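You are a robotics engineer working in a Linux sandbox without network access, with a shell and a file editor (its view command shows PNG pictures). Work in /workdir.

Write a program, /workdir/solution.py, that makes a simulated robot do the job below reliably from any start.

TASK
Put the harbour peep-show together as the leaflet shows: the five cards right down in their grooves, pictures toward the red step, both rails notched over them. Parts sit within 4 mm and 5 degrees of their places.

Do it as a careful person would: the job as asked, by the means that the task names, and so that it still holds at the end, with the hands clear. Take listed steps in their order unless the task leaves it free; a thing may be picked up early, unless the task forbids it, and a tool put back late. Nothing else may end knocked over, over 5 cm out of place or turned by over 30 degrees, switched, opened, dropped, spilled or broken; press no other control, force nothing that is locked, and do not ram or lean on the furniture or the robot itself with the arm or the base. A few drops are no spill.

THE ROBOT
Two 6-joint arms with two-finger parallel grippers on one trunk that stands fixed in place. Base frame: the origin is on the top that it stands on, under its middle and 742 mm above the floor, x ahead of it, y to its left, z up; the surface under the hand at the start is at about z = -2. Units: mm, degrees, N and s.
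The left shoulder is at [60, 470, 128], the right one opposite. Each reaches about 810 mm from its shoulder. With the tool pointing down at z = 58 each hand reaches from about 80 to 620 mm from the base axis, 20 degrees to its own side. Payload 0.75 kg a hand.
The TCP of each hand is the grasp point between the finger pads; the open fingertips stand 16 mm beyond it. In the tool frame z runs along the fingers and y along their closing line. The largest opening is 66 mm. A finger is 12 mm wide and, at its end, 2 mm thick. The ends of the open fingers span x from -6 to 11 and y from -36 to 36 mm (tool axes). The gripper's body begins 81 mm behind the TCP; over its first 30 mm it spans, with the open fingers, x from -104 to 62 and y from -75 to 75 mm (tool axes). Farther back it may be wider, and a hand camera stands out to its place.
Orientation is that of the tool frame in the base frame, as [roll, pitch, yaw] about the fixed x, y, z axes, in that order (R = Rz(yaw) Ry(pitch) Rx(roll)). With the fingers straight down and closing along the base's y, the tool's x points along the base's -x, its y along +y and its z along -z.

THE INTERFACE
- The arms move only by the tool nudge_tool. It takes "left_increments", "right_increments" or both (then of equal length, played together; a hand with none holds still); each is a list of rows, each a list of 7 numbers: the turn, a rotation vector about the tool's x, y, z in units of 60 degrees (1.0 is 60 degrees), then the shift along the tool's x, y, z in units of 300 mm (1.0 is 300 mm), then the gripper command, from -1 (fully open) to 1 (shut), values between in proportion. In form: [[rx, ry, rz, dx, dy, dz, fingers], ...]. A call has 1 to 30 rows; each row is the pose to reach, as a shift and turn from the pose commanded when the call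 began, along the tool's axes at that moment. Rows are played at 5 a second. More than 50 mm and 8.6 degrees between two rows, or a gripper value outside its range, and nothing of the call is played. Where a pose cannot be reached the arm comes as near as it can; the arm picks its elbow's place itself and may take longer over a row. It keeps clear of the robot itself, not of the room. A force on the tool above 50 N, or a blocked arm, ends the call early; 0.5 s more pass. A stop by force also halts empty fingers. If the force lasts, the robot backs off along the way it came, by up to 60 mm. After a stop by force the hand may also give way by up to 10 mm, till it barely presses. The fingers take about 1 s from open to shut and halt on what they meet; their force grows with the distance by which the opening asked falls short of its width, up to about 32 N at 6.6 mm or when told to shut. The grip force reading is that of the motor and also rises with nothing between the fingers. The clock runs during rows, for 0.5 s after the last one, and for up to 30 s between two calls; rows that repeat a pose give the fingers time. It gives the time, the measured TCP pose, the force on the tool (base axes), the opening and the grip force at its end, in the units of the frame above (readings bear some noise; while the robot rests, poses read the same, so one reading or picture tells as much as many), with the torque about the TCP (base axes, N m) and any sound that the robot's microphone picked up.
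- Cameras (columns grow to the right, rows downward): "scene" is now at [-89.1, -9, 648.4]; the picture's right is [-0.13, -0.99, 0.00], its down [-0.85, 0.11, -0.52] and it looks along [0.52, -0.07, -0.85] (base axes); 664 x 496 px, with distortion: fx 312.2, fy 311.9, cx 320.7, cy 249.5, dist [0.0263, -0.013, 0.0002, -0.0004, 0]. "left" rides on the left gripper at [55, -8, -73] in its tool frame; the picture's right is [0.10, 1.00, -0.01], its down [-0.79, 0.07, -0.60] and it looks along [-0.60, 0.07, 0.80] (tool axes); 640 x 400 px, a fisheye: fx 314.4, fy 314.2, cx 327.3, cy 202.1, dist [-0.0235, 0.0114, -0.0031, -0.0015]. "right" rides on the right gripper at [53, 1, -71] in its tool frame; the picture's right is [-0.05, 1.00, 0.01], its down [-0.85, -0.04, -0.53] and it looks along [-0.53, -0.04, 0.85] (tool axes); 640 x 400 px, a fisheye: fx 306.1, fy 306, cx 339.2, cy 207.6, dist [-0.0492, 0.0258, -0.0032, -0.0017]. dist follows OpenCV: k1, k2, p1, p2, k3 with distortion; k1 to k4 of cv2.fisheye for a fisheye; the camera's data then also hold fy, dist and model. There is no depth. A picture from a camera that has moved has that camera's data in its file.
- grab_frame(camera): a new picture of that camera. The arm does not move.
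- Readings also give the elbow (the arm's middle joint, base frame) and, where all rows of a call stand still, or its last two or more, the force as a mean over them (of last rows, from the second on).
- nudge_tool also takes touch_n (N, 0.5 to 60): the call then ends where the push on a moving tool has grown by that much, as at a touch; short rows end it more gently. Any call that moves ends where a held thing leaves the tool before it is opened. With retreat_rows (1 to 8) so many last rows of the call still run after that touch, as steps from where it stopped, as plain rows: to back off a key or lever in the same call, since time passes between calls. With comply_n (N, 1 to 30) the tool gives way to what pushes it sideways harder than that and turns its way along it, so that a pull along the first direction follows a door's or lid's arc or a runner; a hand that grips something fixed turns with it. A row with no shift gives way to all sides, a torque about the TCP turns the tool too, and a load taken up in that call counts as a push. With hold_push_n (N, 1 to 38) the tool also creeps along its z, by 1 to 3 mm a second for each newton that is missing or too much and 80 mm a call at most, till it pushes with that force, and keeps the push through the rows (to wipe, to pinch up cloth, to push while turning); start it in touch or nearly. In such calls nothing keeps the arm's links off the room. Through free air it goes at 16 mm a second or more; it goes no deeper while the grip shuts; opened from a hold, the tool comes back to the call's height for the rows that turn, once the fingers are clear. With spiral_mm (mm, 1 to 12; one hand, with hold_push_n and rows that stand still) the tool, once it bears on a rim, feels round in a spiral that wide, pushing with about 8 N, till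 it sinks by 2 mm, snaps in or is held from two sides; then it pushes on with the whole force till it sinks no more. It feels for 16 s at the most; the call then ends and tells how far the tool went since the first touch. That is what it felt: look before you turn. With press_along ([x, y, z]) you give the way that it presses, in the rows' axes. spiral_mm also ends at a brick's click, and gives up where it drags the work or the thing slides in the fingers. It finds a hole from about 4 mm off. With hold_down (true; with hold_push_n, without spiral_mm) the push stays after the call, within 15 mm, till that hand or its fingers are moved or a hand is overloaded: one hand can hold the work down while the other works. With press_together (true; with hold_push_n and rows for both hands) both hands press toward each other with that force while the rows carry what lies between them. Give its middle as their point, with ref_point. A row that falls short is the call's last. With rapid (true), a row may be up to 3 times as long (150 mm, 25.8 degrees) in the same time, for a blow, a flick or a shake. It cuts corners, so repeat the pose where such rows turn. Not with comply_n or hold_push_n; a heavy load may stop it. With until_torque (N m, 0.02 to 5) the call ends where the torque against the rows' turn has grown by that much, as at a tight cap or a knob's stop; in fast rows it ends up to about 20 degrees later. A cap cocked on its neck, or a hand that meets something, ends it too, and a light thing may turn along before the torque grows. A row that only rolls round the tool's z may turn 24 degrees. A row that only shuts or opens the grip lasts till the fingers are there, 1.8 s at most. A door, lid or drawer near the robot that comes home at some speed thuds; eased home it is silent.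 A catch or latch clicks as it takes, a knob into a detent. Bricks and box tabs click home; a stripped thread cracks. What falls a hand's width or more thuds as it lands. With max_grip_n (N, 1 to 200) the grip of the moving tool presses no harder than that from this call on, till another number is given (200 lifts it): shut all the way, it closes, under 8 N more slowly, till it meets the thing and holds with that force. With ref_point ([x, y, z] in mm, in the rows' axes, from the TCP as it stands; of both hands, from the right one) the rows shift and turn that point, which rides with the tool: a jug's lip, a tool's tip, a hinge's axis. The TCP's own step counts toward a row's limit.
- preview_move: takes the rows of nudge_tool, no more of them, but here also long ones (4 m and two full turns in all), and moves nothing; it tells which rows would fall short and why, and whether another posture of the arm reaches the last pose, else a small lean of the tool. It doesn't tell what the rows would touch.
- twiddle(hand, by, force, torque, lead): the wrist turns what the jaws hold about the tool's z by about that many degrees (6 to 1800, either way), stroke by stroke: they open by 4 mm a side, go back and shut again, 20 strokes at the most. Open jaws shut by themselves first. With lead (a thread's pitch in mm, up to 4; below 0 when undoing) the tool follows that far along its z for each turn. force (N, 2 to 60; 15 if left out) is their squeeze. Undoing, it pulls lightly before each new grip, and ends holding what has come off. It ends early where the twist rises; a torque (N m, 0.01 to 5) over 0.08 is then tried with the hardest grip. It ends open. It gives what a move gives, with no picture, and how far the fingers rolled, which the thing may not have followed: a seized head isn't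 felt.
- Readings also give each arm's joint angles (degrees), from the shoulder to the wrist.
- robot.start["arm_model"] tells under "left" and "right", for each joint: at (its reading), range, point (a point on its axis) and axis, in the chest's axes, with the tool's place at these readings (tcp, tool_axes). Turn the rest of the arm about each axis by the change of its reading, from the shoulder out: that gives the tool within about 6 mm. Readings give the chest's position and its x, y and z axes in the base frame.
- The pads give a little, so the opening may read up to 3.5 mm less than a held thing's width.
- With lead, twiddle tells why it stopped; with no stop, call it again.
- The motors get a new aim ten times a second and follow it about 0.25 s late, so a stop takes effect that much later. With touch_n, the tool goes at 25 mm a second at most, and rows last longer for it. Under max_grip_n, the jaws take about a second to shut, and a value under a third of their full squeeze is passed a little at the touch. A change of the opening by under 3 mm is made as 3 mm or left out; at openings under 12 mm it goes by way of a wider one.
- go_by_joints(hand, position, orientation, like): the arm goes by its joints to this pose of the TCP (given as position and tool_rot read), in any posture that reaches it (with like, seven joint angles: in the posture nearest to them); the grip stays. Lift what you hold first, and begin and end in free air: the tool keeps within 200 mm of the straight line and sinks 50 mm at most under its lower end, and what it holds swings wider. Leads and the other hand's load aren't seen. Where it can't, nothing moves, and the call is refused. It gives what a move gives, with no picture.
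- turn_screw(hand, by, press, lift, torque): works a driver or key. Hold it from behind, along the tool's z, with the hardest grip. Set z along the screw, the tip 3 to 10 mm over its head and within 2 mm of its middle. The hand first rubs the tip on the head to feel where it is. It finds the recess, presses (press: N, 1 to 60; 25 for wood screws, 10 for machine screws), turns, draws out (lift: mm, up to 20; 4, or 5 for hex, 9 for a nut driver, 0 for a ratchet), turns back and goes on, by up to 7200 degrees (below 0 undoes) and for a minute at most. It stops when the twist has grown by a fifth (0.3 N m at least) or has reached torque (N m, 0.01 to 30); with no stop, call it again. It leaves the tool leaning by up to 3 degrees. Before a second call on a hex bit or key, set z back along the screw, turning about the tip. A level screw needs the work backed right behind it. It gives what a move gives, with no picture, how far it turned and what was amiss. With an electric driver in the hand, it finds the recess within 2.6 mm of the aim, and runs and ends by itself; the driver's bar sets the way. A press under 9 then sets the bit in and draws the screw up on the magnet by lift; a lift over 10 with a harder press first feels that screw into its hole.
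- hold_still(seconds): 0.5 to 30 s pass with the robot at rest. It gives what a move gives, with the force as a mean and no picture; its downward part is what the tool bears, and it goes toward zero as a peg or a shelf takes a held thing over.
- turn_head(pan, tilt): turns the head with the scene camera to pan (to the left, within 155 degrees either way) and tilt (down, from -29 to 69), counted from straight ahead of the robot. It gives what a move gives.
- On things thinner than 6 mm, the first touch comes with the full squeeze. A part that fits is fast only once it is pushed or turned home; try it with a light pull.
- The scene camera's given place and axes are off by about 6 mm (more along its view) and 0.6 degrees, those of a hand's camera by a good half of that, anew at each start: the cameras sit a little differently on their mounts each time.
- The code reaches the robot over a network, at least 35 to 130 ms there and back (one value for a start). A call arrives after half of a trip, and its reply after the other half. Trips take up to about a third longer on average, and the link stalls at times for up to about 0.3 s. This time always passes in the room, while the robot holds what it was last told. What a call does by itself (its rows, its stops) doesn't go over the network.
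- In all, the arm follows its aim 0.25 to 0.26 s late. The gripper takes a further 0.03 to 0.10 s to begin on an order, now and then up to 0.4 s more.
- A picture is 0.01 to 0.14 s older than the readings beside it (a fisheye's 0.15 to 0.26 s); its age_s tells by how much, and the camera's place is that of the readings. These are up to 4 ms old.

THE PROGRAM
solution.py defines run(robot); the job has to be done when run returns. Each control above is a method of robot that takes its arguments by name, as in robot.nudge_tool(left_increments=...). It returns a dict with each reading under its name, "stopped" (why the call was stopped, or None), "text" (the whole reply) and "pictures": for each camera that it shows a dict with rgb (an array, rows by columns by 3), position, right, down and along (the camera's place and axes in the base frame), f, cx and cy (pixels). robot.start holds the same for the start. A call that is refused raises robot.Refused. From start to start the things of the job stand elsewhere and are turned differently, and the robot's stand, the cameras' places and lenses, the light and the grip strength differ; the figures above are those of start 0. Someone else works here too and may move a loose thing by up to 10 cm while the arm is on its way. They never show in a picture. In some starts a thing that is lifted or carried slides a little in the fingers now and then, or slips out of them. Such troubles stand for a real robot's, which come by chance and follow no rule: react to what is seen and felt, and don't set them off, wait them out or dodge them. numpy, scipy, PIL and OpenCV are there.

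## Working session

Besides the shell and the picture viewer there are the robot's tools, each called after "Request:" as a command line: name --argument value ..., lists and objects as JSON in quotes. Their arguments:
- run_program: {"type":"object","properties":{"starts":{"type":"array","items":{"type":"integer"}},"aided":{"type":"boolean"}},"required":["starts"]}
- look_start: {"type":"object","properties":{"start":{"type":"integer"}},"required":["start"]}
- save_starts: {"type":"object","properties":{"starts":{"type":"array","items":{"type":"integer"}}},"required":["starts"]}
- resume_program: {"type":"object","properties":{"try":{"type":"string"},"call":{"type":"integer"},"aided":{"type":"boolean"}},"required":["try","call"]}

Start 0 reads:
t: 0.0
left_position: [330.4, 128.5, 229.7]
left_tool_rot: [179.3, -0.6, 180.0]
left_wrist_force: [0.1, 0.3, 0.5]
left_moment: [-0.01, 0.01, 0.01]
left_opening: 66.0
left_grip_force: 0.1
left_joint angles: [51.6, 16.0, 0.0, 68.4, 0.1, 96.5, 51.5]
left_elbow: [146.9, 360.1, 400.1]
right_position: [327.0, -135.8, 230.4]
right_tool_rot: [-179.4, -0.3, 180.0]
right_wrist_force: [0.3, -0.4, -0.4]
right_moment: [0.03, -0.02, 0.02]
right_opening: 66.0
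right_grip_force: 0.1
right_joint angles: [51.4, 14.3, 0.0, 70.8, -0.1, 95.7, 51.3]
right_elbow: [142.0, -367.1, 404.0]
chest position: [0.1, -0.1, 128.1]
chest axes: [[1.0, -0.0003, 0.0], [0.0003, 1.0, 0.0], [0.0, 0.0, 1.0]]
head pan, tilt: [-7.2, 58.4]
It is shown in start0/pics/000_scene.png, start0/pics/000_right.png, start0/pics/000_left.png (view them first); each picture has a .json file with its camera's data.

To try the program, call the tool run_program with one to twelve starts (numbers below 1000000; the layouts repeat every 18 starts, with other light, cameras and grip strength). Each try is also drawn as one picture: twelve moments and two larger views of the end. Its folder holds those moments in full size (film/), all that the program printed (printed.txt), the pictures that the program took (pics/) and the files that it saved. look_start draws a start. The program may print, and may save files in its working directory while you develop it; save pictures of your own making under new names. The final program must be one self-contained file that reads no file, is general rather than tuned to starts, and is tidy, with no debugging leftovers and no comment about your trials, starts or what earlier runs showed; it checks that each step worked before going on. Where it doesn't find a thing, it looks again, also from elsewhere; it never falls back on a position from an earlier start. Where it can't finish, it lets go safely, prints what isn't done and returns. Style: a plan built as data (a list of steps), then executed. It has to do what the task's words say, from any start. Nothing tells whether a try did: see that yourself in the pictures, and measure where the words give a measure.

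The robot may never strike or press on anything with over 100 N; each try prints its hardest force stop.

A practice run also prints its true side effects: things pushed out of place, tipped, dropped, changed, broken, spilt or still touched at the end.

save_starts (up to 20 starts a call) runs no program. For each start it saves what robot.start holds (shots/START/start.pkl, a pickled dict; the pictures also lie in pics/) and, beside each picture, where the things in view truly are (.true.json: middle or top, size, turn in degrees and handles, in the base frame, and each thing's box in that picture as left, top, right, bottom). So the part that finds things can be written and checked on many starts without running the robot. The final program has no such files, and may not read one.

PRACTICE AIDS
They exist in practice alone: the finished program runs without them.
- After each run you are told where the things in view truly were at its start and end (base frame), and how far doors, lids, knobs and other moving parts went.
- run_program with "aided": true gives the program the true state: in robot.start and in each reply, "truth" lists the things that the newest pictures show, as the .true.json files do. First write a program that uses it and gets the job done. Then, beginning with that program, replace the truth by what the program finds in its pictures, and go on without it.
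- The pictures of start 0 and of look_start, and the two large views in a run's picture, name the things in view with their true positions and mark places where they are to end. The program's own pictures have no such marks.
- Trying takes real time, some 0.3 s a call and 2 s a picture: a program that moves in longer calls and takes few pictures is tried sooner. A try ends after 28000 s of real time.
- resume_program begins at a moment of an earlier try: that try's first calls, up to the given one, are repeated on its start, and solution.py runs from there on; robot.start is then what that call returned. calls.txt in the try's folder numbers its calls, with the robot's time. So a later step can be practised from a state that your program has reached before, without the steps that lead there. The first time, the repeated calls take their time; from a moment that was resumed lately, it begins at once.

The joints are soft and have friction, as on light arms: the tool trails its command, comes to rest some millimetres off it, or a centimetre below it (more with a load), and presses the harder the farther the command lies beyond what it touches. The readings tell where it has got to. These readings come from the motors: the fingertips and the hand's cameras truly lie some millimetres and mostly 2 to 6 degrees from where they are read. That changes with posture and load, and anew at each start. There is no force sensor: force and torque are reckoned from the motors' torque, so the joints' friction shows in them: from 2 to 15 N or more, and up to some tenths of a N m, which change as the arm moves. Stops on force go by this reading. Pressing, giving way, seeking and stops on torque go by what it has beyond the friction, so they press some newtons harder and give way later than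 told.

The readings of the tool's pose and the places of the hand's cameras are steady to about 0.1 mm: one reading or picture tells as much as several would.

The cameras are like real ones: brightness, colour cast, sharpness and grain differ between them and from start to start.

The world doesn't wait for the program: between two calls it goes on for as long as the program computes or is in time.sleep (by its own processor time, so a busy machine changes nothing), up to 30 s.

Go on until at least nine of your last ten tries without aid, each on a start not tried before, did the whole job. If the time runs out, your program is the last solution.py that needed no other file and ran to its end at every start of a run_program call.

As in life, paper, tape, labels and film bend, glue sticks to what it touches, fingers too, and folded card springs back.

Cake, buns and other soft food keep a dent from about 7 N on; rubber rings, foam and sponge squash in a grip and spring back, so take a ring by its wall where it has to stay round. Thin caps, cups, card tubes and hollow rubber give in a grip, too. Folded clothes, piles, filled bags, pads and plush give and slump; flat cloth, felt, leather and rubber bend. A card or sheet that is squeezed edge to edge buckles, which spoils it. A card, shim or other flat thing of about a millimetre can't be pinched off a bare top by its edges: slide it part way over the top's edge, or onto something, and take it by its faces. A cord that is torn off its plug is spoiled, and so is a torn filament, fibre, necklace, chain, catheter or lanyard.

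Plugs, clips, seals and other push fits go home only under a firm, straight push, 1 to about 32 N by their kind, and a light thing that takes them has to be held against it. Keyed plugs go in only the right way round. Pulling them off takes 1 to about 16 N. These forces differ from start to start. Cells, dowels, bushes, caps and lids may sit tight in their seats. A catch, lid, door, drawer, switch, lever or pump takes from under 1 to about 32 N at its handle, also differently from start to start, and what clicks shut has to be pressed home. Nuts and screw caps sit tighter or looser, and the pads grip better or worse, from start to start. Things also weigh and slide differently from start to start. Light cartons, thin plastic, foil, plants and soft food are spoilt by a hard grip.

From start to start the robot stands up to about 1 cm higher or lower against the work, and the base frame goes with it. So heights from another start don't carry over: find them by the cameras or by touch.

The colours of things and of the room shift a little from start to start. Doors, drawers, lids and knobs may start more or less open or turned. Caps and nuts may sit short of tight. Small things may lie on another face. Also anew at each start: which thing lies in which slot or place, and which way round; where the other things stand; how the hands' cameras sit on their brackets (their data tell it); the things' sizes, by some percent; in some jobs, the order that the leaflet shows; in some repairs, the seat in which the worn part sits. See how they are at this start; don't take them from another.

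```bash
cd /workdir; ls -laR . | head -50; cat start0/pics/*.json; nproc; free -g; python3 -c "import cv2,scipy,numpy;print(cv2.__version__,scipy.__version__,numpy.__version__)"
```

```text
.:
total 16
drwxr-xr-x  4 agent agent 4096 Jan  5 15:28 .
drwxr-xr-x 22 root  root  4096 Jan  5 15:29 ..
drwxr-xr-x  2 agent agent 4096 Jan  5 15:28 pics
drwxr-xr-x  3 agent agent 4096 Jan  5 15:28 start0

./pics:
total 8
drwxr-xr-x 2 agent agent 4096 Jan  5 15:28 .
drwxr-xr-x 4 agent agent 4096 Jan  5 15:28 ..

./start0:
total 12
drwxr-xr-x 3 agent agent 4096 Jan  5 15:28 .
drwxr-xr-x 4 agent agent 4096 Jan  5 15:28 ..
drwxr-xr-x 2 agent agent 4096 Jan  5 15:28 pics

./start0/pics:
total 1276
drwxr-xr-x 2 agent agent   4096 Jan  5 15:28 .
drwxr-xr-x 3 agent agent   4096 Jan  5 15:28 ..
-rw-r--r-- 1 agent agent    272 Jan  1  1970 000_left.json
-rw-r--r-- 1 agent agent 381696 Jan  1  1970 000_left.png
-rw-r--r-- 1 agent agent    276 Jan  1  1970 000_right.json
-rw-r--r-- 1 agent agent 389757 Jan  1  1970 000_right.png
-rw-r--r-- 1 agent agent    272 Jan  1  1970 000_scene.json
-rw-r--r-- 1 agent agent 507556 Jan  1  1970 000_scene.png
{"position": [276.0, 118.8, 303.0], "right": [-0.0955, 0.9951, 0.0268], "down": [0.7995, 0.0607, 0.5975], "along": [0.593, 0.0785, -0.8014], "f": 314.4, "cx": 327.3, "cy": 202.1, "fy": 314.2, "dist": [-0.0235, 0.0114, -0.0031, -0.0015], "model": "fisheye", "age_s": 0.193}{"position": [273.3, -135.1, 300.4], "right": [0.0532, 0.9984, -0.0192], "down": [0.8487, -0.0351, 0.5277], "along": [0.5262, -0.0443, -0.8492], "f": 306.1, "cx": 339.2, "cy": 207.6, "fy": 306.0, "dist": [-0.0492, 0.0258, -0.0032, -0.0017], "model": "fisheye", "age_s": 0.221}{"position": [-89.1, -9.0, 648.4], "right": [-0.1264, -0.992, 0.0], "down": [-0.8453, 0.1077, -0.5233], "along":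 [0.5191, -0.0662, -0.8521], "f": 312.2, "cx": 320.7, "cy": 249.5, "fy": 311.9, "dist": [0.0263, -0.013, 0.0002, -0.0004, 0], "model": "radial", "age_s": 0.096}2
               total        used        free      shared  buff/cache   available
Mem:               3           0           3           0           0           3
Swap:              0           0           0
4.12.0 1.16.1 2.3.5
```

View /workdir/start0/pics/000_scene.png

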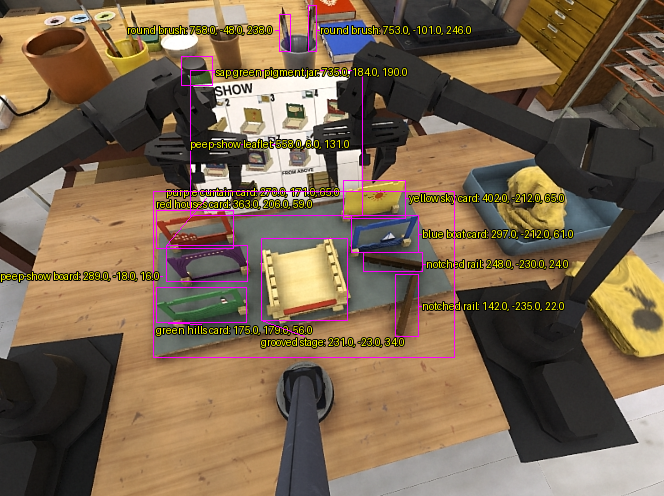

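View /workdir/start0/pics/000_right.png

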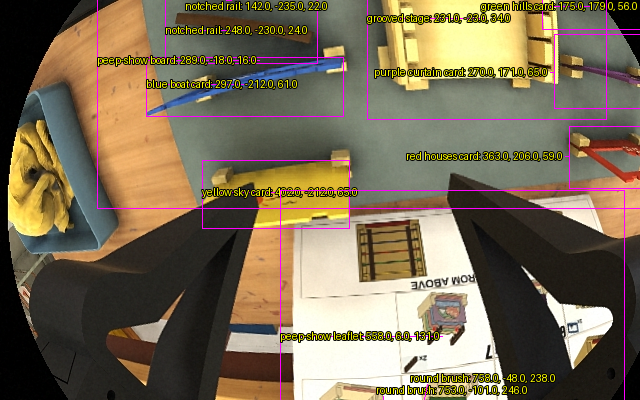

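View /workdir/start0/pics/000_left.png

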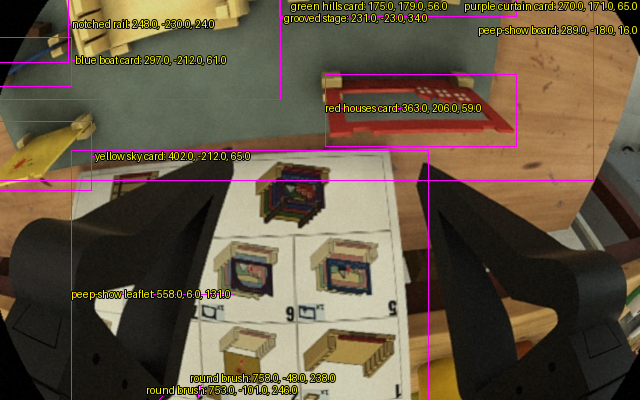

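Request:
save_starts --starts '[0,1,2,3,4,5,6,7,8,9,10,11,12,13,14,15,16,17,18,19]'

```text
shots/0: start.pkl, pics/000_scene.true.json, pics/000_right.true.json, pics/000_left.true.json
shots/1: start.pkl, pics/000_scene.true.json, pics/000_right.true.json, pics/000_left.true.json
shots/2: start.pkl, pics/000_scene.true.json, pics/000_right.true.json, pics/000_left.true.json
shots/3: start.pkl, pics/000_scene.true.json, pics/000_right.true.json, pics/000_left.true.json
shots/4: start.pkl, pics/000_scene.true.json, pics/000_right.true.json, pics/000_left.true.json
shots/5: start.pkl, pics/000_scene.true.json, pics/000_right.true.json, pics/000_left.true.json
shots/6: start.pkl, pics/000_scene.true.json, pics/000_right.true.json, pics/000_left.true.json
shots/7: start.pkl, pics/000_scene.true.json, pics/000_right.true.json, pics/000_left.true.json
shots/8: start.pkl, pics/000_scene.true.json, pics/000_right.true.json, pics/000_left.true.json
shots/9: start.pkl, pics/000_scene.true.json, pics/000_right.true.json, pics/000_left.true.json
shots/10: start.pkl, pics/000_scene.true.json, pics/000_right.true.json, pics/000_left.true.json
shots/11: start.pkl, pics/000_scene.true.json, pics/000_right.true.json, pics/000_left.true.json
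shots/12: start.pkl, pics/000_scene.true.json, pics/000_right.true.json, pics/000_left.true.json
shots/13: start.pkl, pics/000_scene.true.json, pics/000_right.true.json, pics/000_left.true.json
shots/14: start.pkl, pics/000_scene.true.json, pics/000_right.true.json, pics/000_left.true.json
shots/15: start.pkl, pics/000_scene.true.json, pics/000_right.true.json, pics/000_left.true.json
shots/16: start.pkl, pics/000_scene.true.json, pics/000_right.true.json, pics/000_left.true.json
shots/17: start.pkl, pics/000_scene.true.json, pics/000_right.true.json, pics/000_left.true.json
shots/18: start.pkl, pics/000_scene.true.json, pics/000_right.true.json, pics/000_left.true.json
shots/19: start.pkl, pics/000_scene.true.json, pics/000_right.true.json, pics/000_left.true.json
```

Request:
look_start --start 1

```text
t: 0.0
left_position: [347.2, 73.9, 227.7]
left_tool_rot: [179.3, -0.4, -180.0]
left_wrist_force: [-0.2, -0.6, 0.2]
left_moment: [-0.02, 0.01, 0.03]
left_opening: 66.0
left_grip_force: 0.0
left_joint angles: [54.1, 29.5, 0.0, 47.4, 0.0, 103.8, 54.0]
left_elbow: [177.1, 307.9, 359.8]
right_position: [318.9, -154.9, 282.5]
right_tool_rot: [-179.5, -0.5, -179.9]
right_wrist_force: [-0.2, 1.1, 0.4]
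right_moment: [-0.05, -0.03, -0.01]
right_opening: 66.0
right_grip_force: 0.0
right_joint angles: [50.6, 11.8, 0.0, 64.2, 0.1, 104.8, 50.5]
right_elbow: [136.1, -378.0, 410.1]
chest position: [0.0, -0.2, 127.9]
chest axes: [[1.0, -0.0001, 0.0], [0.0001, 1.0, 0.0], [0.0, 0.0, 1.0]]
head pan, tilt: [4.5, 60.9]
pictures: runs/002_start1/pics/000_scene.png, runs/002_start1/pics/000_right.png, runs/002_start1/pics/000_left.png
```

```bash
cd /workdir; ls -R shots/0 runs; cat shots/0/pics/000_scene.true.json; echo; python3 -c "
import pickle
d=pickle.load(open('shots/0/start.pkl','rb'))
for k,v in d.items():
    if k!='pictures': print(k,':',v)
for k,v in d['pictures'].items():
    print(k,{a:(b if a!='rgb' else b.shape) for a,b in v.items()})
"
```

```text
runs:
002_start1

runs/002_start1:
pics

runs/002_start1/pics:
000_left.json
000_left.png
000_right.json
000_right.png
000_scene.json
000_scene.png

shots/0:
pics
start.pkl

shots/0/pics:
000_left.json
000_left.png
000_left.true.json
000_right.json
000_right.png
000_right.true.json
000_scene.json
000_scene.png
000_scene.true.json
{"time_s": 0.0, "things": [{"name": "yellow sky card", "centre": [402.0, -212.0, 65.0], "size": [142.0, 3.0, 106.0], "yaw": -85.0, "tilt": 0, "foot_top_z": [11.0, 118.0], "box": [343, 180, 405, 218]}, {"name": "green hills card", "centre": [175.0, 179.0, 56.0], "size": [142.0, 3.0, 106.0], "yaw": -85.0, "tilt": 0, "foot_top_z": [-6.0, 118.0], "box": [156, 287, 246, 322]}, {"name": "red houses card", "centre": [363.0, 206.0, 59.0], "size": [142.0, 3.0, 106.0], "yaw": -85.0, "tilt": 0, "foot_top_z": [0.0, 118.0], "box": [156, 210, 233, 248]}, {"name": "blue boat card", "centre": [297.0, -212.0, 61.0], "size": [142.0, 3.0, 106.0], "yaw": -85.0, "tilt": 0, "foot_top_z": [4.0, 118.0], "box": [351, 215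, 418, 252]}, {"name": "purple curtain card", "centre": [270.0, 171.0, 65.0], "size": [142.0, 3.0, 106.0], "yaw": -85.0, "tilt": 2, "foot_top_z": [11.0, 118.0], "box": [166, 245, 247, 281]}, {"name": "notched rail", "centre": [248.0, -230.0, 24.0], "size": [11.0, 133.0, 26.0], "yaw": -19.0, "tilt": 0, "foot_top_z": [11.0, 37.0], "box": [363, 252, 422, 271]}, {"name": "notched rail", "centre": [142.0, -235.0, 22.0], "size": [11.0, 133.0, 26.0], "yaw": -117.0, "tilt": 11, "foot_top_z": [-2.0, 46.0], "box": [395, 274, 418, 336]}, {"name": "grooved stage", "centre": [231.0, -23.0, 34.0], "size": [161.0, 152.0, 45.0], "yaw": -85.0, "tilt": 0, "foot_top_z": [11.0, 56.0], "box": [261, 238, 347, 320]}, {"name": "peep-show board", "centre": [289.0, -18.0, 16.0], "size": [646.0, 304.0, 36.0], "yaw": -85.0, "tilt": 0, "foot_top_z": [-2.0, 34.0], "box": [153, 191, 454, 357]}, {"name": "peep-show leaflet", "centre": [558.0, 6.0, 131.0], "size": [420.0, 193.0, 265.0], "yaw": -87.0, "tilt": 0, "foot_top_z": [-2.0, 263.0], "box": [190, 70, 362, 215]}, {"name": "sap green pigment jar", "centre": [735.0, 184.0, 190.0], "size": [62.0, 62.0, 104.0], "yaw": 107.0, "tilt": 0, "foot_top_z": [138.0, 242.0], "box": [181, 56, 212, 85]}, {"name": "round brush", "centre": [753.0, -101.0, 246.0], "size": [8.0, 9.0, 205.0], "yaw": 48.0, "tilt": 10, "foot_top_z": [144.0, 348.0], "box": [308, 5, 316, 51]}, {"name": "round brush", "centre": [758.0, -48.0, 238.0], "size": [8.0, 9.0, 190.0], "yaw": 48.0, "tilt": 10, "foot_top_z": [144.0, 333.0], "box": [279, 14, 290, 51]}]}
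stopped : None
text : t: 0.0
left_position: [330.4, 128.5, 229.7]
left_tool_rot: [179.3, -0.6, 180.0]
left_wrist_force: [0.1, 0.3, 0.5]
left_moment: [-0.01, 0.01, 0.01]
left_opening: 66.0
left_grip_force: 0.1
left_joint angles: [51.6, 16.0, 0.0, 68.4, 0.1, 96.5, 51.5]
left_elbow: [146.9, 360.1, 400.1]
right_position: [327.0, -135.8, 230.4]
right_tool_rot: [-179.4, -0.3, 180.0]
right_wrist_force: [0.3, -0.4, -0.4]
right_moment: [0.03, -0.02, 0.02]
right_opening: 66.0
right_grip_force: 0.1
right_joint angles: [51.4, 14.3, 0.0, 70.8, -0.1, 95.7, 51.3]
right_elbow: [142.0, -367.1, 404.0]
chest position: [0.1, -0.1, 128.1]
chest axes: [[1.0, -0.0003, 0.0], [0.0003, 1.0, 0.0], [0.0, 0.0, 1.0]]
head pan, tilt: [-7.2, 58.4]
t : 0.0
left_position : [330.4, 128.5, 229.7]
left_tool_rot : [179.3, -0.6, 180.0]
left_wrist_force : [0.1, 0.3, 0.5]
left_moment : [-0.01, 0.01, 0.01]
left_opening : 66.0
left_grip_force : 0.1
left_joint angles : [51.6, 16.0, 0.0, 68.4, 0.1, 96.5, 51.5]
left_elbow : [146.9, 360.1, 400.1]
right_position : [327.0, -135.8, 230.4]
right_tool_rot : [-179.4, -0.3, 180.0]
right_wrist_force : [0.3, -0.4, -0.4]
right_moment : [0.03, -0.02, 0.02]
right_opening : 66.0
right_grip_force : 0.1
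right_joint angles : [51.4, 14.3, 0.0, 70.8, -0.1, 95.7, 51.3]
right_elbow : [142.0, -367.1, 404.0]
chest position : [0.1, -0.1, 128.1]
chest axes : [[1.0, -0.0003, 0.0], [0.0003, 1.0, 0.0], [0.0, 0.0, 1.0]]
head pan, tilt : [-7.2, 58.4]
arm_model : {'left': {'at': [51.6, 16.04, 0.0, 68.36, 0.08, 96.53, 51.53], 'range': [[-175.0, 175.0], [-104.0, 70.0], [0.0, 0.0], [2.0, 178.0], [-175.0, 175.0], [-105.0, 126.0], [-175.0, 175.0]], 'point': [[60.0, 470.0, -48.0], [60.0, 470.0, 0.0], [60.0, 470.0, 0.0], [147.0, 360.2, 271.9], [270.6, 204.2, 291.4], [332.5, 126.2, 301.2], [331.3, 127.4, 196.5]], 'axis': [[0.0, 0.0, -1.0], [0.7837, 0.6211, 0.0], [0.0, 0.0, 0.0], [0.7837, 0.6211, 0.0], [-0.6181, 0.78, -0.0976], [0.7838, 0.621, -0.0014], [0.0112, -0.0119, 0.9999]], 'slides': [False, False, False, False, False, False, False], 'tcp': [330.3, 128.6, 101.5], 'tool_axes': [[-0.9999, 0.0005, 0.0104], [0.0006, 0.9999, 0.0119], [-0.0104, 0.0119, -0.9999]]}, 'right': {'at': [51.43, 14.26, 0.0, 70.78, -0.06, 95.66, 51.33], 'range': [[-175.0, 175.0], [-104.0, 70.0], [0.0, 0.0], [2.0, 178.0], [-175.0, 175.0], [-105.0, 126.0], [-175.0, 175.0]], 'point': [[60.0, -470.0, -48.0], [60.0, -470.0, 0.0], [60.0, -470.0, 0.0], [142.1, -367.1, 276.1], [266.3, -211.3, 293.4], [328.4, -133.4, 302.1], [327.7, -134.5, 197.3]], 'axis': [[0.0, 0.0, 1.0], [-0.7818, 0.6235, 0.0], [0.0, 0.0, 0.0], [-0.7818, 0.6235, 0.0], [0.6212, 0.7789, 0.0865], [-0.7818, 0.6236, -0.001], [-0.0068, -0.0101, -0.9999]], 'slides': [False, False, False, False, False, False, False], 'tcp': [327.1, -135.5, 102.4], 'tool_axes': [[-1.0, -0.0008, 0.006], [-0.0009, 0.9999, -0.0101], [-0.006, -0.0101, -0.9999]]}}
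scene {'position': array([-89.1,  -9. , 648.4]), 'right': array([-0.1264, -0.992 ,  0.    ]), 'down': array([-0.8453,  0.1077, -0.5233]), 'along': array([ 0.5191, -0.0662, -0.8521]), 'f': 312.2, 'cx': 320.7, 'cy': 249.5, 'fy': 311.9, 'dist': array([ 0.0263, -0.013 ,  0.0002, -0.0004,  0.    ]), 'model': 'radial', 'age_s': 0.096, 'rgb': (496, 664, 3)}
right {'position': array([ 273.3, -135.1,  300.4]), 'right': array([ 0.0532,  0.9984, -0.0192]), 'down': array([ 0.8487, -0.0351,  0.5277]), 'along': array([ 0.5262, -0.0443, -0.8492]), 'f': 306.1, 'cx': 339.2, 'cy': 207.6, 'fy': 306.0, 'dist': array([-0.0492,  0.0258, -0.0032, -0.0017]), 'model': 'fisheye', 'age_s': 0.221, 'rgb': (400, 640, 3)}
left {'position': array([276. , 118.8, 303. ]), 'right': array([-0.0955,  0.9951,  0.0268]), 'down': array([0.7995, 0.0607, 0.5975]), 'along': array([ 0.593 ,  0.0785, -0.8014]), 'f': 314.4, 'cx': 327.3, 'cy': 202.1, 'fy': 314.2, 'dist': array([-0.0235,  0.0114, -0.0031, -0.0015]), 'model': 'fisheye', 'age_s': 0.193, 'rgb': (400, 640, 3)}
```

View /workdir/runs/002_start1/pics/000_scene.png

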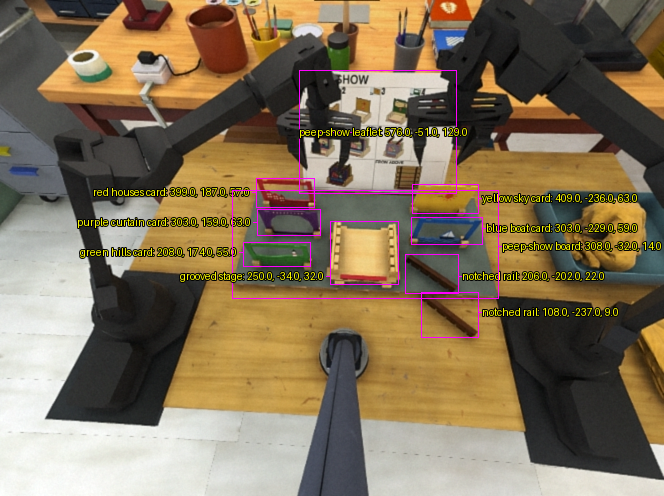

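```bash
cd /workdir; mkdir -p v; cat > mont.py <<'E'
import cv2,numpy as np,json
ims=[]
for s in range(18):
    im=cv2.imread(f'shots/{s}/pics/000_scene.png')
    t=json.load(open(f'shots/{s}/pics/000_scene.true.json'))
    b=[x for x in t['things'] if x['name']=='peep-show board'][0]['box']
    cx=(b[0]+b[2])//2; cy=(b[1]+b[3])//2
    im=cv2.copyMakeBorder(im,200,200,200,200,0)
    c=im[cy+200-100:cy+200+110,cx+200-170:cx+200+170]
    c=cv2.resize(c,None,fx=2,fy=2,interpolation=cv2.INTER_CUBIC)
    cv2.putText(c,str(s),(5,25),0,1,(255,255,255),2)
    ims.append(c)
for k in range(2):
    cv2.imwrite(f'v/m{k}.png',np.vstack([np.hstack(ims[k*9+r*3:k*9+r*3+3]) for r in range(3)]))
for s in range(20):
    t=json.load(open(f'shots/{s}/pics/000_scene.true.json'))
    print('---',s)
    for x in t['things']:
        if any(w in x['name'] for w in ['card','rail','stage','peep']):
            print('  ',x['name'][:15].ljust(15),x['centre'],x['size'],x['yaw'],x['tilt'],x['foot_top_z'])
E
python3 mont.py
```

```text
--- 0
   yellow sky card [402.0, -212.0, 65.0] [142.0, 3.0, 106.0] -85.0 0 [11.0, 118.0]
   green hills car [175.0, 179.0, 56.0] [142.0, 3.0, 106.0] -85.0 0 [-6.0, 118.0]
   red houses card [363.0, 206.0, 59.0] [142.0, 3.0, 106.0] -85.0 0 [0.0, 118.0]
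   blue boat card  [297.0, -212.0, 61.0] [142.0, 3.0, 106.0] -85.0 0 [4.0, 118.0]
   purple curtain  [270.0, 171.0, 65.0] [142.0, 3.0, 106.0] -85.0 2 [11.0, 118.0]
   notched rail    [248.0, -230.0, 24.0] [11.0, 133.0, 26.0] -19.0 0 [11.0, 37.0]
   notched rail    [142.0, -235.0, 22.0] [11.0, 133.0, 26.0] -117.0 11 [-2.0, 46.0]
   grooved stage   [231.0, -23.0, 34.0] [161.0, 152.0, 45.0] -85.0 0 [11.0, 56.0]
   peep-show board [289.0, -18.0, 16.0] [646.0, 304.0, 36.0] -85.0 0 [-2.0, 34.0]
   peep-show leafl [558.0, 6.0, 131.0] [420.0, 193.0, 265.0] -87.0 0 [-2.0, 263.0]
--- 1
   yellow sky card [409.0, -236.0, 63.0] [144.0, 3.0, 107.0] -89.0 0 [9.0, 117.0]
   green hills car [208.0, 174.0, 55.0] [144.0, 3.0, 107.0] -89.0 1 [-8.0, 117.0]
   red houses card [399.0, 187.0, 57.0] [144.0, 3.0, 107.0] -89.0 0 [-3.0, 117.0]
   blue boat card  [303.0, -229.0, 59.0] [144.0, 3.0, 107.0] -89.0 0 [2.0, 117.0]
   purple curtain  [303.0, 159.0, 63.0] [144.0, 3.0, 107.0] -89.0 2 [9.0, 117.0]
   notched rail    [206.0, -202.0, 22.0] [11.0, 134.0, 26.0] 144.0 0 [9.0, 35.0]
   notched rail    [108.0, -237.0, 9.0] [11.0, 134.0, 26.0] -38.0 0 [-4.0, 22.0]
   peep-show board [308.0, -32.0, 14.0] [651.0, 307.0, 36.0] -89.0 0 [-4.0, 32.0]
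   grooved stage   [250.0, -34.0, 32.0] [163.0, 153.0, 45.0] -89.0 0 [9.0, 54.0]
   peep-show leafl [576.0, -51.0, 129.0] [420.0, 193.0, 265.0] -89.0 0 [-4.0, 261.0]
--- 2
   yellow sky card [399.0, -297.0, 66.0] [145.0, 3.0, 108.0] -95.0 0 [11.0, 120.0]
   green hills car [242.0, 135.0, 57.0] [145.0, 3.0, 108.0] -95.0 1 [-6.0, 120.0]
   red houses card [435.0, 128.0, 60.0] [145.0, 3.0, 108.0] -95.0 1 [-1.0, 120.0]
   blue boat card  [294.0, -278.0, 62.0] [145.0, 3.0, 108.0] -95.0 0 [4.0, 120.0]
   purple curtain  [335.0, 110.0, 66.0] [145.0, 3.0, 108.0] -95.0 2 [11.0, 120.0]
   notched rail    [210.0, -298.0, 24.0] [12.0, 135.0, 26.0] 13.0 0 [11.0, 37.0]
   notched rail    [90.0, -206.0, 11.0] [12.0, 135.0, 26.0] -59.0 0 [-2.0, 24.0]
   grooved stage   [261.0, -77.0, 34.0] [164.0, 154.0, 45.0] -95.0 0 [11.0, 57.0]
   peep-show board [320.0, -82.0, 16.0] [656.0, 309.0, 37.0] -95.0 0 [-2.0, 35.0]
   peep-show leafl [589.0, -105.0, 131.0] [420.0, 193.0, 265.0] -95.0 0 [-2.0, 263.0]
--- 3
   yellow sky card [450.0, -294.0, 67.0] [145.0, 3.0, 108.0] -91.0 0 [12.0, 121.0]
   green hills car [262.0, 126.0, 58.0] [145.0, 3.0, 108.0] -91.0 0 [-5.0, 121.0]
   red houses card [455.0, 133.0, 61.0] [145.0, 3.0, 108.0] -91.0 0 [0.0, 121.0]
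   blue boat card  [344.0, -283.0, 63.0] [145.0, 3.0, 108.0] -91.0 0 [5.0, 121.0]
   purple curtain  [360.0, 108.0, 67.0] [145.0, 3.0, 108.0] -91.0 2 [12.0, 121.0]
   notched rail    [282.0, -304.0, 25.0] [12.0, 135.0, 26.0] -179.0 0 [12.0, 38.0]
   notched rail    [133.0, -273.0, 12.0] [12.0, 135.0, 26.0] -59.0 0 [-1.0, 25.0]
   grooved stage   [297.0, -84.0, 35.0] [164.0, 155.0, 45.0] -91.0 0 [12.0, 58.0]
   peep-show board [356.0, -85.0, 17.0] [657.0, 309.0, 37.0] -91.0 0 [-1.0, 36.0]
   peep-show leafl [626.0, -88.0, 131.0] [420.0, 193.0, 265.0] -91.0 0 [-1.0, 264.0]
--- 4
   yellow sky card [403.0, -248.0, 61.0] [139.0, 3.0, 104.0] -96.0 0 [8.0, 113.0]
   green hills car [258.0, 170.0, 52.0] [139.0, 3.0, 104.0] -96.0 0 [-8.0, 113.0]
   red houses card [443.0, 160.0, 55.0] [139.0, 3.0, 104.0] -96.0 0 [-3.0, 113.0]
   blue boat card  [302.0, -229.0, 57.0] [139.0, 3.0, 104.0] -96.0 0 [1.0, 113.0]
   purple curtain  [347.0, 145.0, 61.0] [139.0, 3.0, 104.0] -96.0 2 [8.0, 113.0]
   notched rail    [240.0, -246.0, 21.0] [11.0, 130.0, 25.0] -19.0 0 [9.0, 34.0]
   notched rail    [131.0, -208.0, 16.0] [11.0, 130.0, 25.0] 47.0 9 [-5.0, 37.0]
   grooved stage   [274.0, -35.0, 30.0] [158.0, 148.0, 44.0] -96.0 0 [9.0, 52.0]
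   peep-show board [330.0, -40.0, 13.0] [631.0, 297.0, 35.0] -96.0 0 [-4.0, 31.0]
   peep-show leafl [598.0, -59.0, 128.0] [420.0, 193.0, 265.0] -93.0 0 [-4.0, 261.0]
--- 5
   yellow sky card [406.0, -220.0, 58.0] [146.0, 3.0, 109.0] -85.0 0 [4.0, 113.0]
   green hills car [175.0, 182.0, 50.0] [146.0, 3.0, 109.0] -85.0 0 [-14.0, 113.0]
   red houses card [368.0, 208.0, 52.0] [146.0, 3.0, 109.0] -85.0 0 [-8.0, 113.0]
   blue boat card  [299.0, -220.0, 55.0] [146.0, 3.0, 109.0] -85.0 0 [-4.0, 113.0]
   purple curtain  [272.0, 173.0, 58.0] [146.0, 3.0, 109.0] -85.0 2 [4.0, 113.0]
   notched rail    [238.0, -252.0, 17.0] [12.0, 136.0, 26.0] -6.0 0 [4.0, 30.0]
   notched rail    [178.0, -209.0, 17.0] [12.0, 136.0, 26.0] 29.0 0 [4.0, 30.0]
   grooved stage   [231.0, -26.0, 27.0] [166.0, 156.0, 46.0] -85.0 0 [4.0, 50.0]
   peep-show board [290.0, -20.0, 9.0] [662.0, 312.0, 37.0] -85.0 0 [-10.0, 27.0]
   peep-show leafl [568.0, -20.0, 123.0] [420.0, 193.0, 265.0] -85.0 0 [-10.0, 255.0]
--- 6
   yellow sky card [450.0, -251.0, 61.0] [140.0, 3.0, 105.0] -92.0 0 [8.0, 113.0]
   green hills car [274.0, 159.0, 52.0] [140.0, 3.0, 105.0] -92.0 0 [-9.0, 113.0]
   red houses card [461.0, 162.0, 55.0] [140.0, 3.0, 105.0] -92.0 1 [-3.0, 114.0]
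   blue boat card  [347.0, -239.0, 57.0] [140.0, 3.0, 105.0] -92.0 0 [1.0, 113.0]
   purple curtain  [369.0, 140.0, 61.0] [140.0, 3.0, 105.0] -92.0 2 [8.0, 114.0]
   notched rail    [296.0, -237.0, 21.0] [11.0, 131.0, 25.0] 177.0 0 [8.0, 34.0]
   notched rail    [180.0, -209.0, 9.0] [11.0, 131.0, 25.0] -2.0 99 [-5.0, 23.0]
   grooved stage   [305.0, -46.0, 30.0] [159.0, 150.0, 44.0] -92.0 0 [8.0, 52.0]
   peep-show board [362.0, -47.0, 13.0] [636.0, 299.0, 36.0] -92.0 0 [-5.0, 31.0]
   peep-show leafl [632.0, -55.0, 128.0] [420.0, 193.0, 265.0] -92.0 0 [-5.0, 261.0]
--- 7
   yellow sky card [457.0, -233.0, 63.0] [139.0, 3.0, 104.0] -84.0 0 [11.0, 115.0]
   green hills car [233.0, 147.0, 55.0] [139.0, 3.0, 104.0] -84.0 0 [-6.0, 115.0]
   red houses card [416.0, 174.0, 57.0] [139.0, 3.0, 104.0] -84.0 0 [0.0, 115.0]
   blue boat card  [355.0, -234.0, 59.0] [139.0, 3.0, 104.0] -84.0 0 [4.0, 115.0]
   purple curtain  [326.0, 140.0, 63.0] [139.0, 3.0, 104.0] -84.0 2 [11.0, 115.0]
   notched rail    [302.0, -238.0, 24.0] [11.0, 130.0, 25.0] -167.0 0 [11.0, 36.0]
   notched rail    [218.0, -254.0, 24.0] [11.0, 130.0, 25.0] -40.0 0 [11.0, 36.0]
   grooved stage   [289.0, -50.0, 33.0] [157.0, 148.0, 44.0] -84.0 0 [11.0, 55.0]
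   peep-show board [345.0, -44.0, 16.0] [630.0, 296.0, 35.0] -84.0 0 [-2.0, 33.0]
   peep-show leafl [612.0, 64.0, 131.0] [420.0, 193.0, 265.0] -84.0 0 [-2.0, 263.0]
--- 8
   yellow sky card [391.0, -283.0, 60.0] [140.0, 3.0, 105.0] -96.0 0 [8.0, 113.0]
   green hills car [248.0, 139.0, 52.0] [140.0, 3.0, 105.0] -96.0 0 [-9.0, 113.0]
   red houses card [435.0, 128.0, 54.0] [140.0, 3.0, 105.0] -96.0 0 [-4.0, 113.0]
   blue boat card  [291.0, -263.0, 57.0] [140.0, 3.0, 105.0] -96.0 0 [0.0, 113.0]
   purple curtain  [338.0, 113.0, 60.0] [140.0, 3.0, 105.0] -96.0 2 [8.0, 113.0]
   notched rail    [235.0, -259.0, 20.0] [11.0, 131.0, 25.0] 176.0 0 [8.0, 33.0]
   notched rail    [130.0, -275.0, 17.0] [11.0, 131.0, 25.0] -116.0 10 [-6.0, 41.0]
   grooved stage   [263.0, -67.0, 30.0] [159.0, 149.0, 44.0] -96.0 0 [8.0, 52.0]
   peep-show board [320.0, -73.0, 12.0] [635.0, 299.0, 36.0] -96.0 0 [-5.0, 30.0]
   peep-show leafl [589.0, -69.0, 127.0] [420.0, 193.0, 265.0] -97.0 0 [-5.0, 260.0]
--- 9
   yellow sky card [388.0, -208.0, 58.0] [144.0, 3.0, 108.0] -86.0 0 [4.0, 112.0]
   green hills car [164.0, 191.0, 49.0] [144.0, 3.0, 108.0] -86.0 0 [-13.0, 112.0]
   red houses card [355.0, 215.0, 52.0] [144.0, 3.0, 108.0] -86.0 0 [-8.0, 112.0]
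   blue boat card  [282.0, -207.0, 54.0] [144.0, 3.0, 108.0] -86.0 0 [-3.0, 112.0]
   purple curtain  [260.0, 181.0, 58.0] [144.0, 3.0, 108.0] -86.0 2 [4.0, 112.0]
   notched rail    [212.0, -239.0, 17.0] [12.0, 134.0, 26.0] 13.0 0 [4.0, 30.0]
   notched rail    [84.0, -191.0, 4.0] [12.0, 134.0, 26.0] -22.0 0 [-9.0, 17.0]
   grooved stage   [218.0, -14.0, 27.0] [163.0, 154.0, 45.0] -86.0 0 [4.0, 49.0]
   peep-show board [276.0, -10.0, 9.0] [653.0, 307.0, 36.0] -86.0 0 [-9.0, 27.0]
   peep-show leafl [553.0, 15.0, 123.0] [420.0, 193.0, 265.0] -85.0 0 [-9.0, 256.0]
--- 10
   yellow sky card [393.0, -278.0, 66.0] [141.0, 3.0, 106.0] -96.0 0 [13.0, 119.0]
   green hills car [244.0, 146.0, 57.0] [141.0, 3.0, 106.0] -95.0 0 [-4.0, 119.0]
   red houses card [432.0, 137.0, 60.0] [141.0, 3.0, 106.0] -95.0 0 [1.0, 119.0]
   blue boat card  [290.0, -258.0, 62.0] [141.0, 3.0, 106.0] -95.0 0 [6.0, 119.0]
   purple curtain  [338.0, 121.0, 66.0] [141.0, 3.0, 106.0] -96.0 2 [13.0, 119.0]
   notched rail    [225.0, -273.0, 26.0] [11.0, 132.0, 25.0] -165.0 0 [13.0, 38.0]
   notched rail    [99.0, -236.0, 19.0] [11.0, 132.0, 25.0] -125.0 6 [0.0, 39.0]
   grooved stage   [261.0, -61.0, 35.0] [160.0, 151.0, 44.0] -96.0 0 [13.0, 57.0]
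   peep-show board [318.0, -67.0, 18.0] [641.0, 302.0, 36.0] -96.0 0 [0.0, 36.0]
   peep-show leafl [590.0, -69.0, 132.0] [420.0, 193.0, 265.0] -97.0 0 [0.0, 265.0]
--- 11
   yellow sky card [422.0, -229.0, 62.0] [139.0, 3.0, 104.0] -89.0 0 [10.0, 115.0]
   green hills car [232.0, 169.0, 54.0] [139.0, 3.0, 104.0] -89.0 1 [-6.0, 115.0]
   red houses card [417.0, 179.0, 57.0] [139.0, 3.0, 104.0] -89.0 0 [-1.0, 115.0]
   blue boat card  [320.0, -221.0, 59.0] [139.0, 3.0, 104.0] -89.0 0 [3.0, 115.0]
   purple curtain  [324.0, 154.0, 63.0] [139.0, 3.0, 104.0] -89.0 2 [11.0, 115.0]
   notched rail    [243.0, -217.0, 23.0] [11.0, 129.0, 25.0] 3.0 0 [11.0, 36.0]
   notched rail    [123.0, -255.0, 10.0] [11.0, 129.0, 25.0] 160.0 0 [-2.0, 23.0]
   grooved stage   [271.0, -32.0, 32.0] [157.0, 148.0, 43.0] -89.0 0 [11.0, 54.0]
   peep-show board [327.0, -31.0, 15.0] [629.0, 296.0, 35.0] -89.0 0 [-2.0, 33.0]
   peep-show leafl [594.0, -99.0, 130.0] [420.0, 193.0, 265.0] -89.0 0 [-2.0, 263.0]
--- 12
   yellow sky card [394.0, -225.0, 63.0] [141.0, 3.0, 105.0] -85.0 0 [10.0, 115.0]
   green hills car [174.0, 164.0, 54.0] [141.0, 3.0, 105.0] -85.0 1 [-7.0, 116.0]
   red houses card [360.0, 189.0, 57.0] [141.0, 3.0, 105.0] -85.0 0 [-2.0, 115.0]
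   blue boat card  [291.0, -224.0, 59.0] [141.0, 3.0, 105.0] -85.0 0 [3.0, 115.0]
   purple curtain  [270.0, 156.0, 63.0] [141.0, 3.0, 105.0] -85.0 2 [10.0, 116.0]
   notched rail    [227.0, -255.0, 23.0] [11.0, 131.0, 25.0] -164.0 0 [10.0, 35.0]
   notched rail    [128.0, -265.0, 18.0] [11.0, 131.0, 25.0] 72.0 8 [-3.0, 40.0]
   peep-show board [284.0, -31.0, 15.0] [638.0, 300.0, 36.0] -85.0 0 [-3.0, 33.0]
   grooved stage   [227.0, -36.0, 32.0] [160.0, 150.0, 44.0] -85.0 0 [10.0, 54.0]
   peep-show leafl [553.0, -9.0, 129.0] [420.0, 193.0, 265.0] -85.0 0 [-3.0, 262.0]
--- 13
   yellow sky card [423.0, -270.0, 68.0] [148.0, 3.0, 110.0] -97.0 0 [13.0, 124.0]
   green hills car [278.0, 176.0, 59.0] [148.0, 3.0, 110.0] -97.0 0 [-5.0, 124.0]
   red houses card [475.0, 162.0, 62.0] [148.0, 3.0, 110.0] -97.0 0 [1.0, 124.0]
   blue boat card  [317.0, -248.0, 64.0] [148.0, 3.0, 110.0] -97.0 0 [5.0, 124.0]
   purple curtain  [375.0, 148.0, 68.0] [148.0, 3.0, 110.0] -97.0 2 [13.0, 124.0]
   notched rail    [264.0, -257.0, 26.0] [12.0, 138.0, 27.0] 160.0 0 [13.0, 39.0]
   notched rail    [129.0, -195.0, 20.0] [12.0, 138.0, 27.0] 125.0 6 [-1.0, 40.0]
   grooved stage   [291.0, -41.0, 36.0] [168.0, 158.0, 46.0] -97.0 0 [13.0, 59.0]
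   peep-show board [350.0, -48.0, 18.0] [671.0, 316.0, 37.0] -97.0 0 [-1.0, 37.0]
   peep-show leafl [618.0, -80.0, 132.0] [420.0, 193.0, 265.0] -97.0 0 [-1.0, 264.0]
--- 14
   yellow sky card [377.0, -266.0, 63.0] [144.0, 3.0, 108.0] -92.0 0 [9.0, 117.0]
   green hills car [200.0, 156.0, 54.0] [144.0, 3.0, 108.0] -92.0 0 [-8.0, 117.0]
   red houses card [392.0, 158.0, 57.0] [144.0, 3.0, 108.0] -92.0 0 [-3.0, 117.0]
   blue boat card  [272.0, -253.0, 59.0] [144.0, 3.0, 108.0] -92.0 0 [1.0, 117.0]
   purple curtain  [294.0, 136.0, 63.0] [144.0, 3.0, 108.0] -92.0 2 [9.0, 117.0]
   notched rail    [198.0, -276.0, 22.0] [12.0, 134.0, 26.0] 169.0 0 [9.0, 35.0]
   notched rail    [82.0, -277.0, 16.0] [12.0, 134.0, 26.0] 77.0 7 [-5.0, 38.0]
   peep-show board [288.0, -56.0, 14.0] [653.0, 307.0, 36.0] -92.0 0 [-4.0, 32.0]
   grooved stage   [230.0, -54.0, 32.0] [163.0, 154.0, 45.0] -92.0 0 [9.0, 54.0]
   peep-show leafl [558.0, -66.0, 128.0] [420.0, 193.0, 265.0] -92.0 0 [-4.0, 261.0]
--- 15
   yellow sky card [427.0, -243.0, 61.0] [140.0, 3.0, 104.0] -91.0 0 [9.0, 114.0]
   green hills car [250.0, 164.0, 53.0] [140.0, 3.0, 104.0] -91.0 1 [-8.0, 114.0]
   red houses card [437.0, 168.0, 56.0] [140.0, 3.0, 104.0] -91.0 0 [-2.0, 114.0]
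   blue boat card  [324.0, -231.0, 58.0] [140.0, 3.0, 104.0] -91.0 0 [2.0, 114.0]
   purple curtain  [342.0, 145.0, 61.0] [140.0, 3.0, 104.0] -91.0 1 [9.0, 114.0]
   notched rail    [279.0, -231.0, 22.0] [11.0, 130.0, 25.0] 170.0 0 [9.0, 34.0]
   notched rail    [142.0, -234.0, 2.0] [11.0, 130.0, 25.0] -11.0 90 [-4.0, 7.0]
   grooved stage   [281.0, -40.0, 31.0] [158.0, 149.0, 44.0] -91.0 0 [9.0, 53.0]
   peep-show board [338.0, -41.0, 14.0] [633.0, 298.0, 35.0] -91.0 0 [-4.0, 32.0]
   peep-show leafl [612.0, -60.0, 129.0] [420.0, 193.0, 265.0] -93.0 0 [-4.0, 261.0]
--- 16
   yellow sky card [401.0, -198.0, 61.0] [145.0, 3.0, 108.0] -87.0 0 [7.0, 116.0]
   green hills car [187.0, 209.0, 53.0] [145.0, 3.0, 108.0] -87.0 0 [-10.0, 116.0]
   red houses card [379.0, 227.0, 56.0] [145.0, 3.0, 108.0] -87.0 0 [-5.0, 116.0]
   blue boat card  [295.0, -194.0, 58.0] [145.0, 3.0, 108.0] -87.0 0 [0.0, 116.0]
   purple curtain  [285.0, 197.0, 61.0] [145.0, 3.0, 108.0] -87.0 0 [7.0, 116.0]
   notched rail    [249.0, -195.0, 20.0] [12.0, 135.0, 26.0] 179.0 0 [7.0, 33.0]
   notched rail    [166.0, -171.0, 20.0] [12.0, 135.0, 26.0] 151.0 0 [7.0, 33.0]
   grooved stage   [235.0, 1.0, 30.0] [164.0, 154.0, 45.0] -87.0 0 [7.0, 53.0]
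   peep-show board [294.0, 4.0, 12.0] [656.0, 309.0, 37.0] -87.0 0 [-6.0, 30.0]
   peep-show leafl [569.0, -55.0, 126.0] [420.0, 193.0, 265.0] -86.0 0 [-6.0, 259.0]
--- 17
   yellow sky card [443.0, -230.0, 65.0] [148.0, 3.0, 111.0] -85.0 0 [10.0, 121.0]
   green hills car [206.0, 177.0, 56.0] [148.0, 3.0, 111.0] -85.0 0 [-8.0, 121.0]
   red houses card [401.0, 205.0, 59.0] [148.0, 3.0, 111.0] -85.0 0 [-2.0, 121.0]
   blue boat card  [334.0, -230.0, 62.0] [148.0, 3.0, 111.0] -85.0 0 [2.0, 121.0]
   purple curtain  [304.0, 169.0, 65.0] [148.0, 3.0, 111.0] -85.0 2 [10.0, 121.0]
   notched rail    [282.0, -250.0, 23.0] [12.0, 138.0, 27.0] 2.0 0 [10.0, 37.0]
   notched rail    [170.0, -242.0, 20.0] [12.0, 138.0, 27.0] -115.0 11 [-4.0, 45.0]
   grooved stage   [265.0, -33.0, 33.0] [168.0, 158.0, 46.0] -85.0 0 [10.0, 56.0]
   peep-show board [325.0, -28.0, 15.0] [671.0, 316.0, 38.0] -85.0 0 [-4.0, 34.0]
   peep-show leafl [593.0, -2.0, 129.0] [420.0, 193.0, 265.0] -85.0 0 [-4.0, 261.0]
--- 18
   yellow sky card [402.0, -212.0, 65.0] [142.0, 3.0, 106.0] -85.0 0 [11.0, 118.0]
   green hills car [175.0, 179.0, 56.0] [142.0, 3.0, 106.0] -85.0 0 [-6.0, 118.0]
   red houses card [363.0, 206.0, 59.0] [142.0, 3.0, 106.0] -85.0 0 [0.0, 118.0]
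   blue boat card  [297.0, -212.0, 61.0] [142.0, 3.0, 106.0] -85.0 0 [4.0, 118.0]
   purple curtain  [270.0, 171.0, 65.0] [142.0, 3.0, 106.0] -85.0 2 [11.0, 118.0]
   notched rail    [248.0, -230.0, 24.0] [11.0, 133.0, 26.0] -19.0 0 [11.0, 37.0]
   notched rail    [142.0, -235.0, 22.0] [11.0, 133.0, 26.0] -117.0 11 [-2.0, 46.0]
   grooved stage   [231.0, -23.0, 34.0] [161.0, 152.0, 45.0] -85.0 0 [11.0, 56.0]
   peep-show board [289.0, -18.0, 16.0] [646.0, 304.0, 36.0] -85.0 0 [-2.0, 34.0]
   peep-show leafl [558.0, 6.0, 131.0] [420.0, 193.0, 265.0] -87.0 0 [-2.0, 263.0]
--- 19
   yellow sky card [409.0, -236.0, 63.0] [144.0, 3.0, 107.0] -89.0 0 [9.0, 117.0]
   green hills car [208.0, 174.0, 55.0] [144.0, 3.0, 107.0] -89.0 1 [-8.0, 117.0]
   red houses card [399.0, 187.0, 57.0] [144.0, 3.0, 107.0] -89.0 0 [-3.0, 117.0]
   blue boat card  [303.0, -229.0, 59.0] [144.0, 3.0, 107.0] -89.0 0 [2.0, 117.0]
   purple curtain  [303.0, 159.0, 63.0] [144.0, 3.0, 107.0] -89.0 2 [9.0, 117.0]
   notched rail    [206.0, -202.0, 22.0] [11.0, 134.0, 26.0] 144.0 0 [9.0, 35.0]
   notched rail    [108.0, -237.0, 9.0] [11.0, 134.0, 26.0] -38.0 0 [-4.0, 22.0]
   grooved stage   [250.0, -34.0, 32.0] [163.0, 153.0, 45.0] -89.0 0 [9.0, 54.0]
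   peep-show board [308.0, -32.0, 14.0] [651.0, 307.0, 36.0] -89.0 0 [-4.0, 32.0]
   peep-show leafl [576.0, -51.0, 129.0] [420.0, 193.0, 265.0] -89.0 0 [-4.0, 261.0]
```

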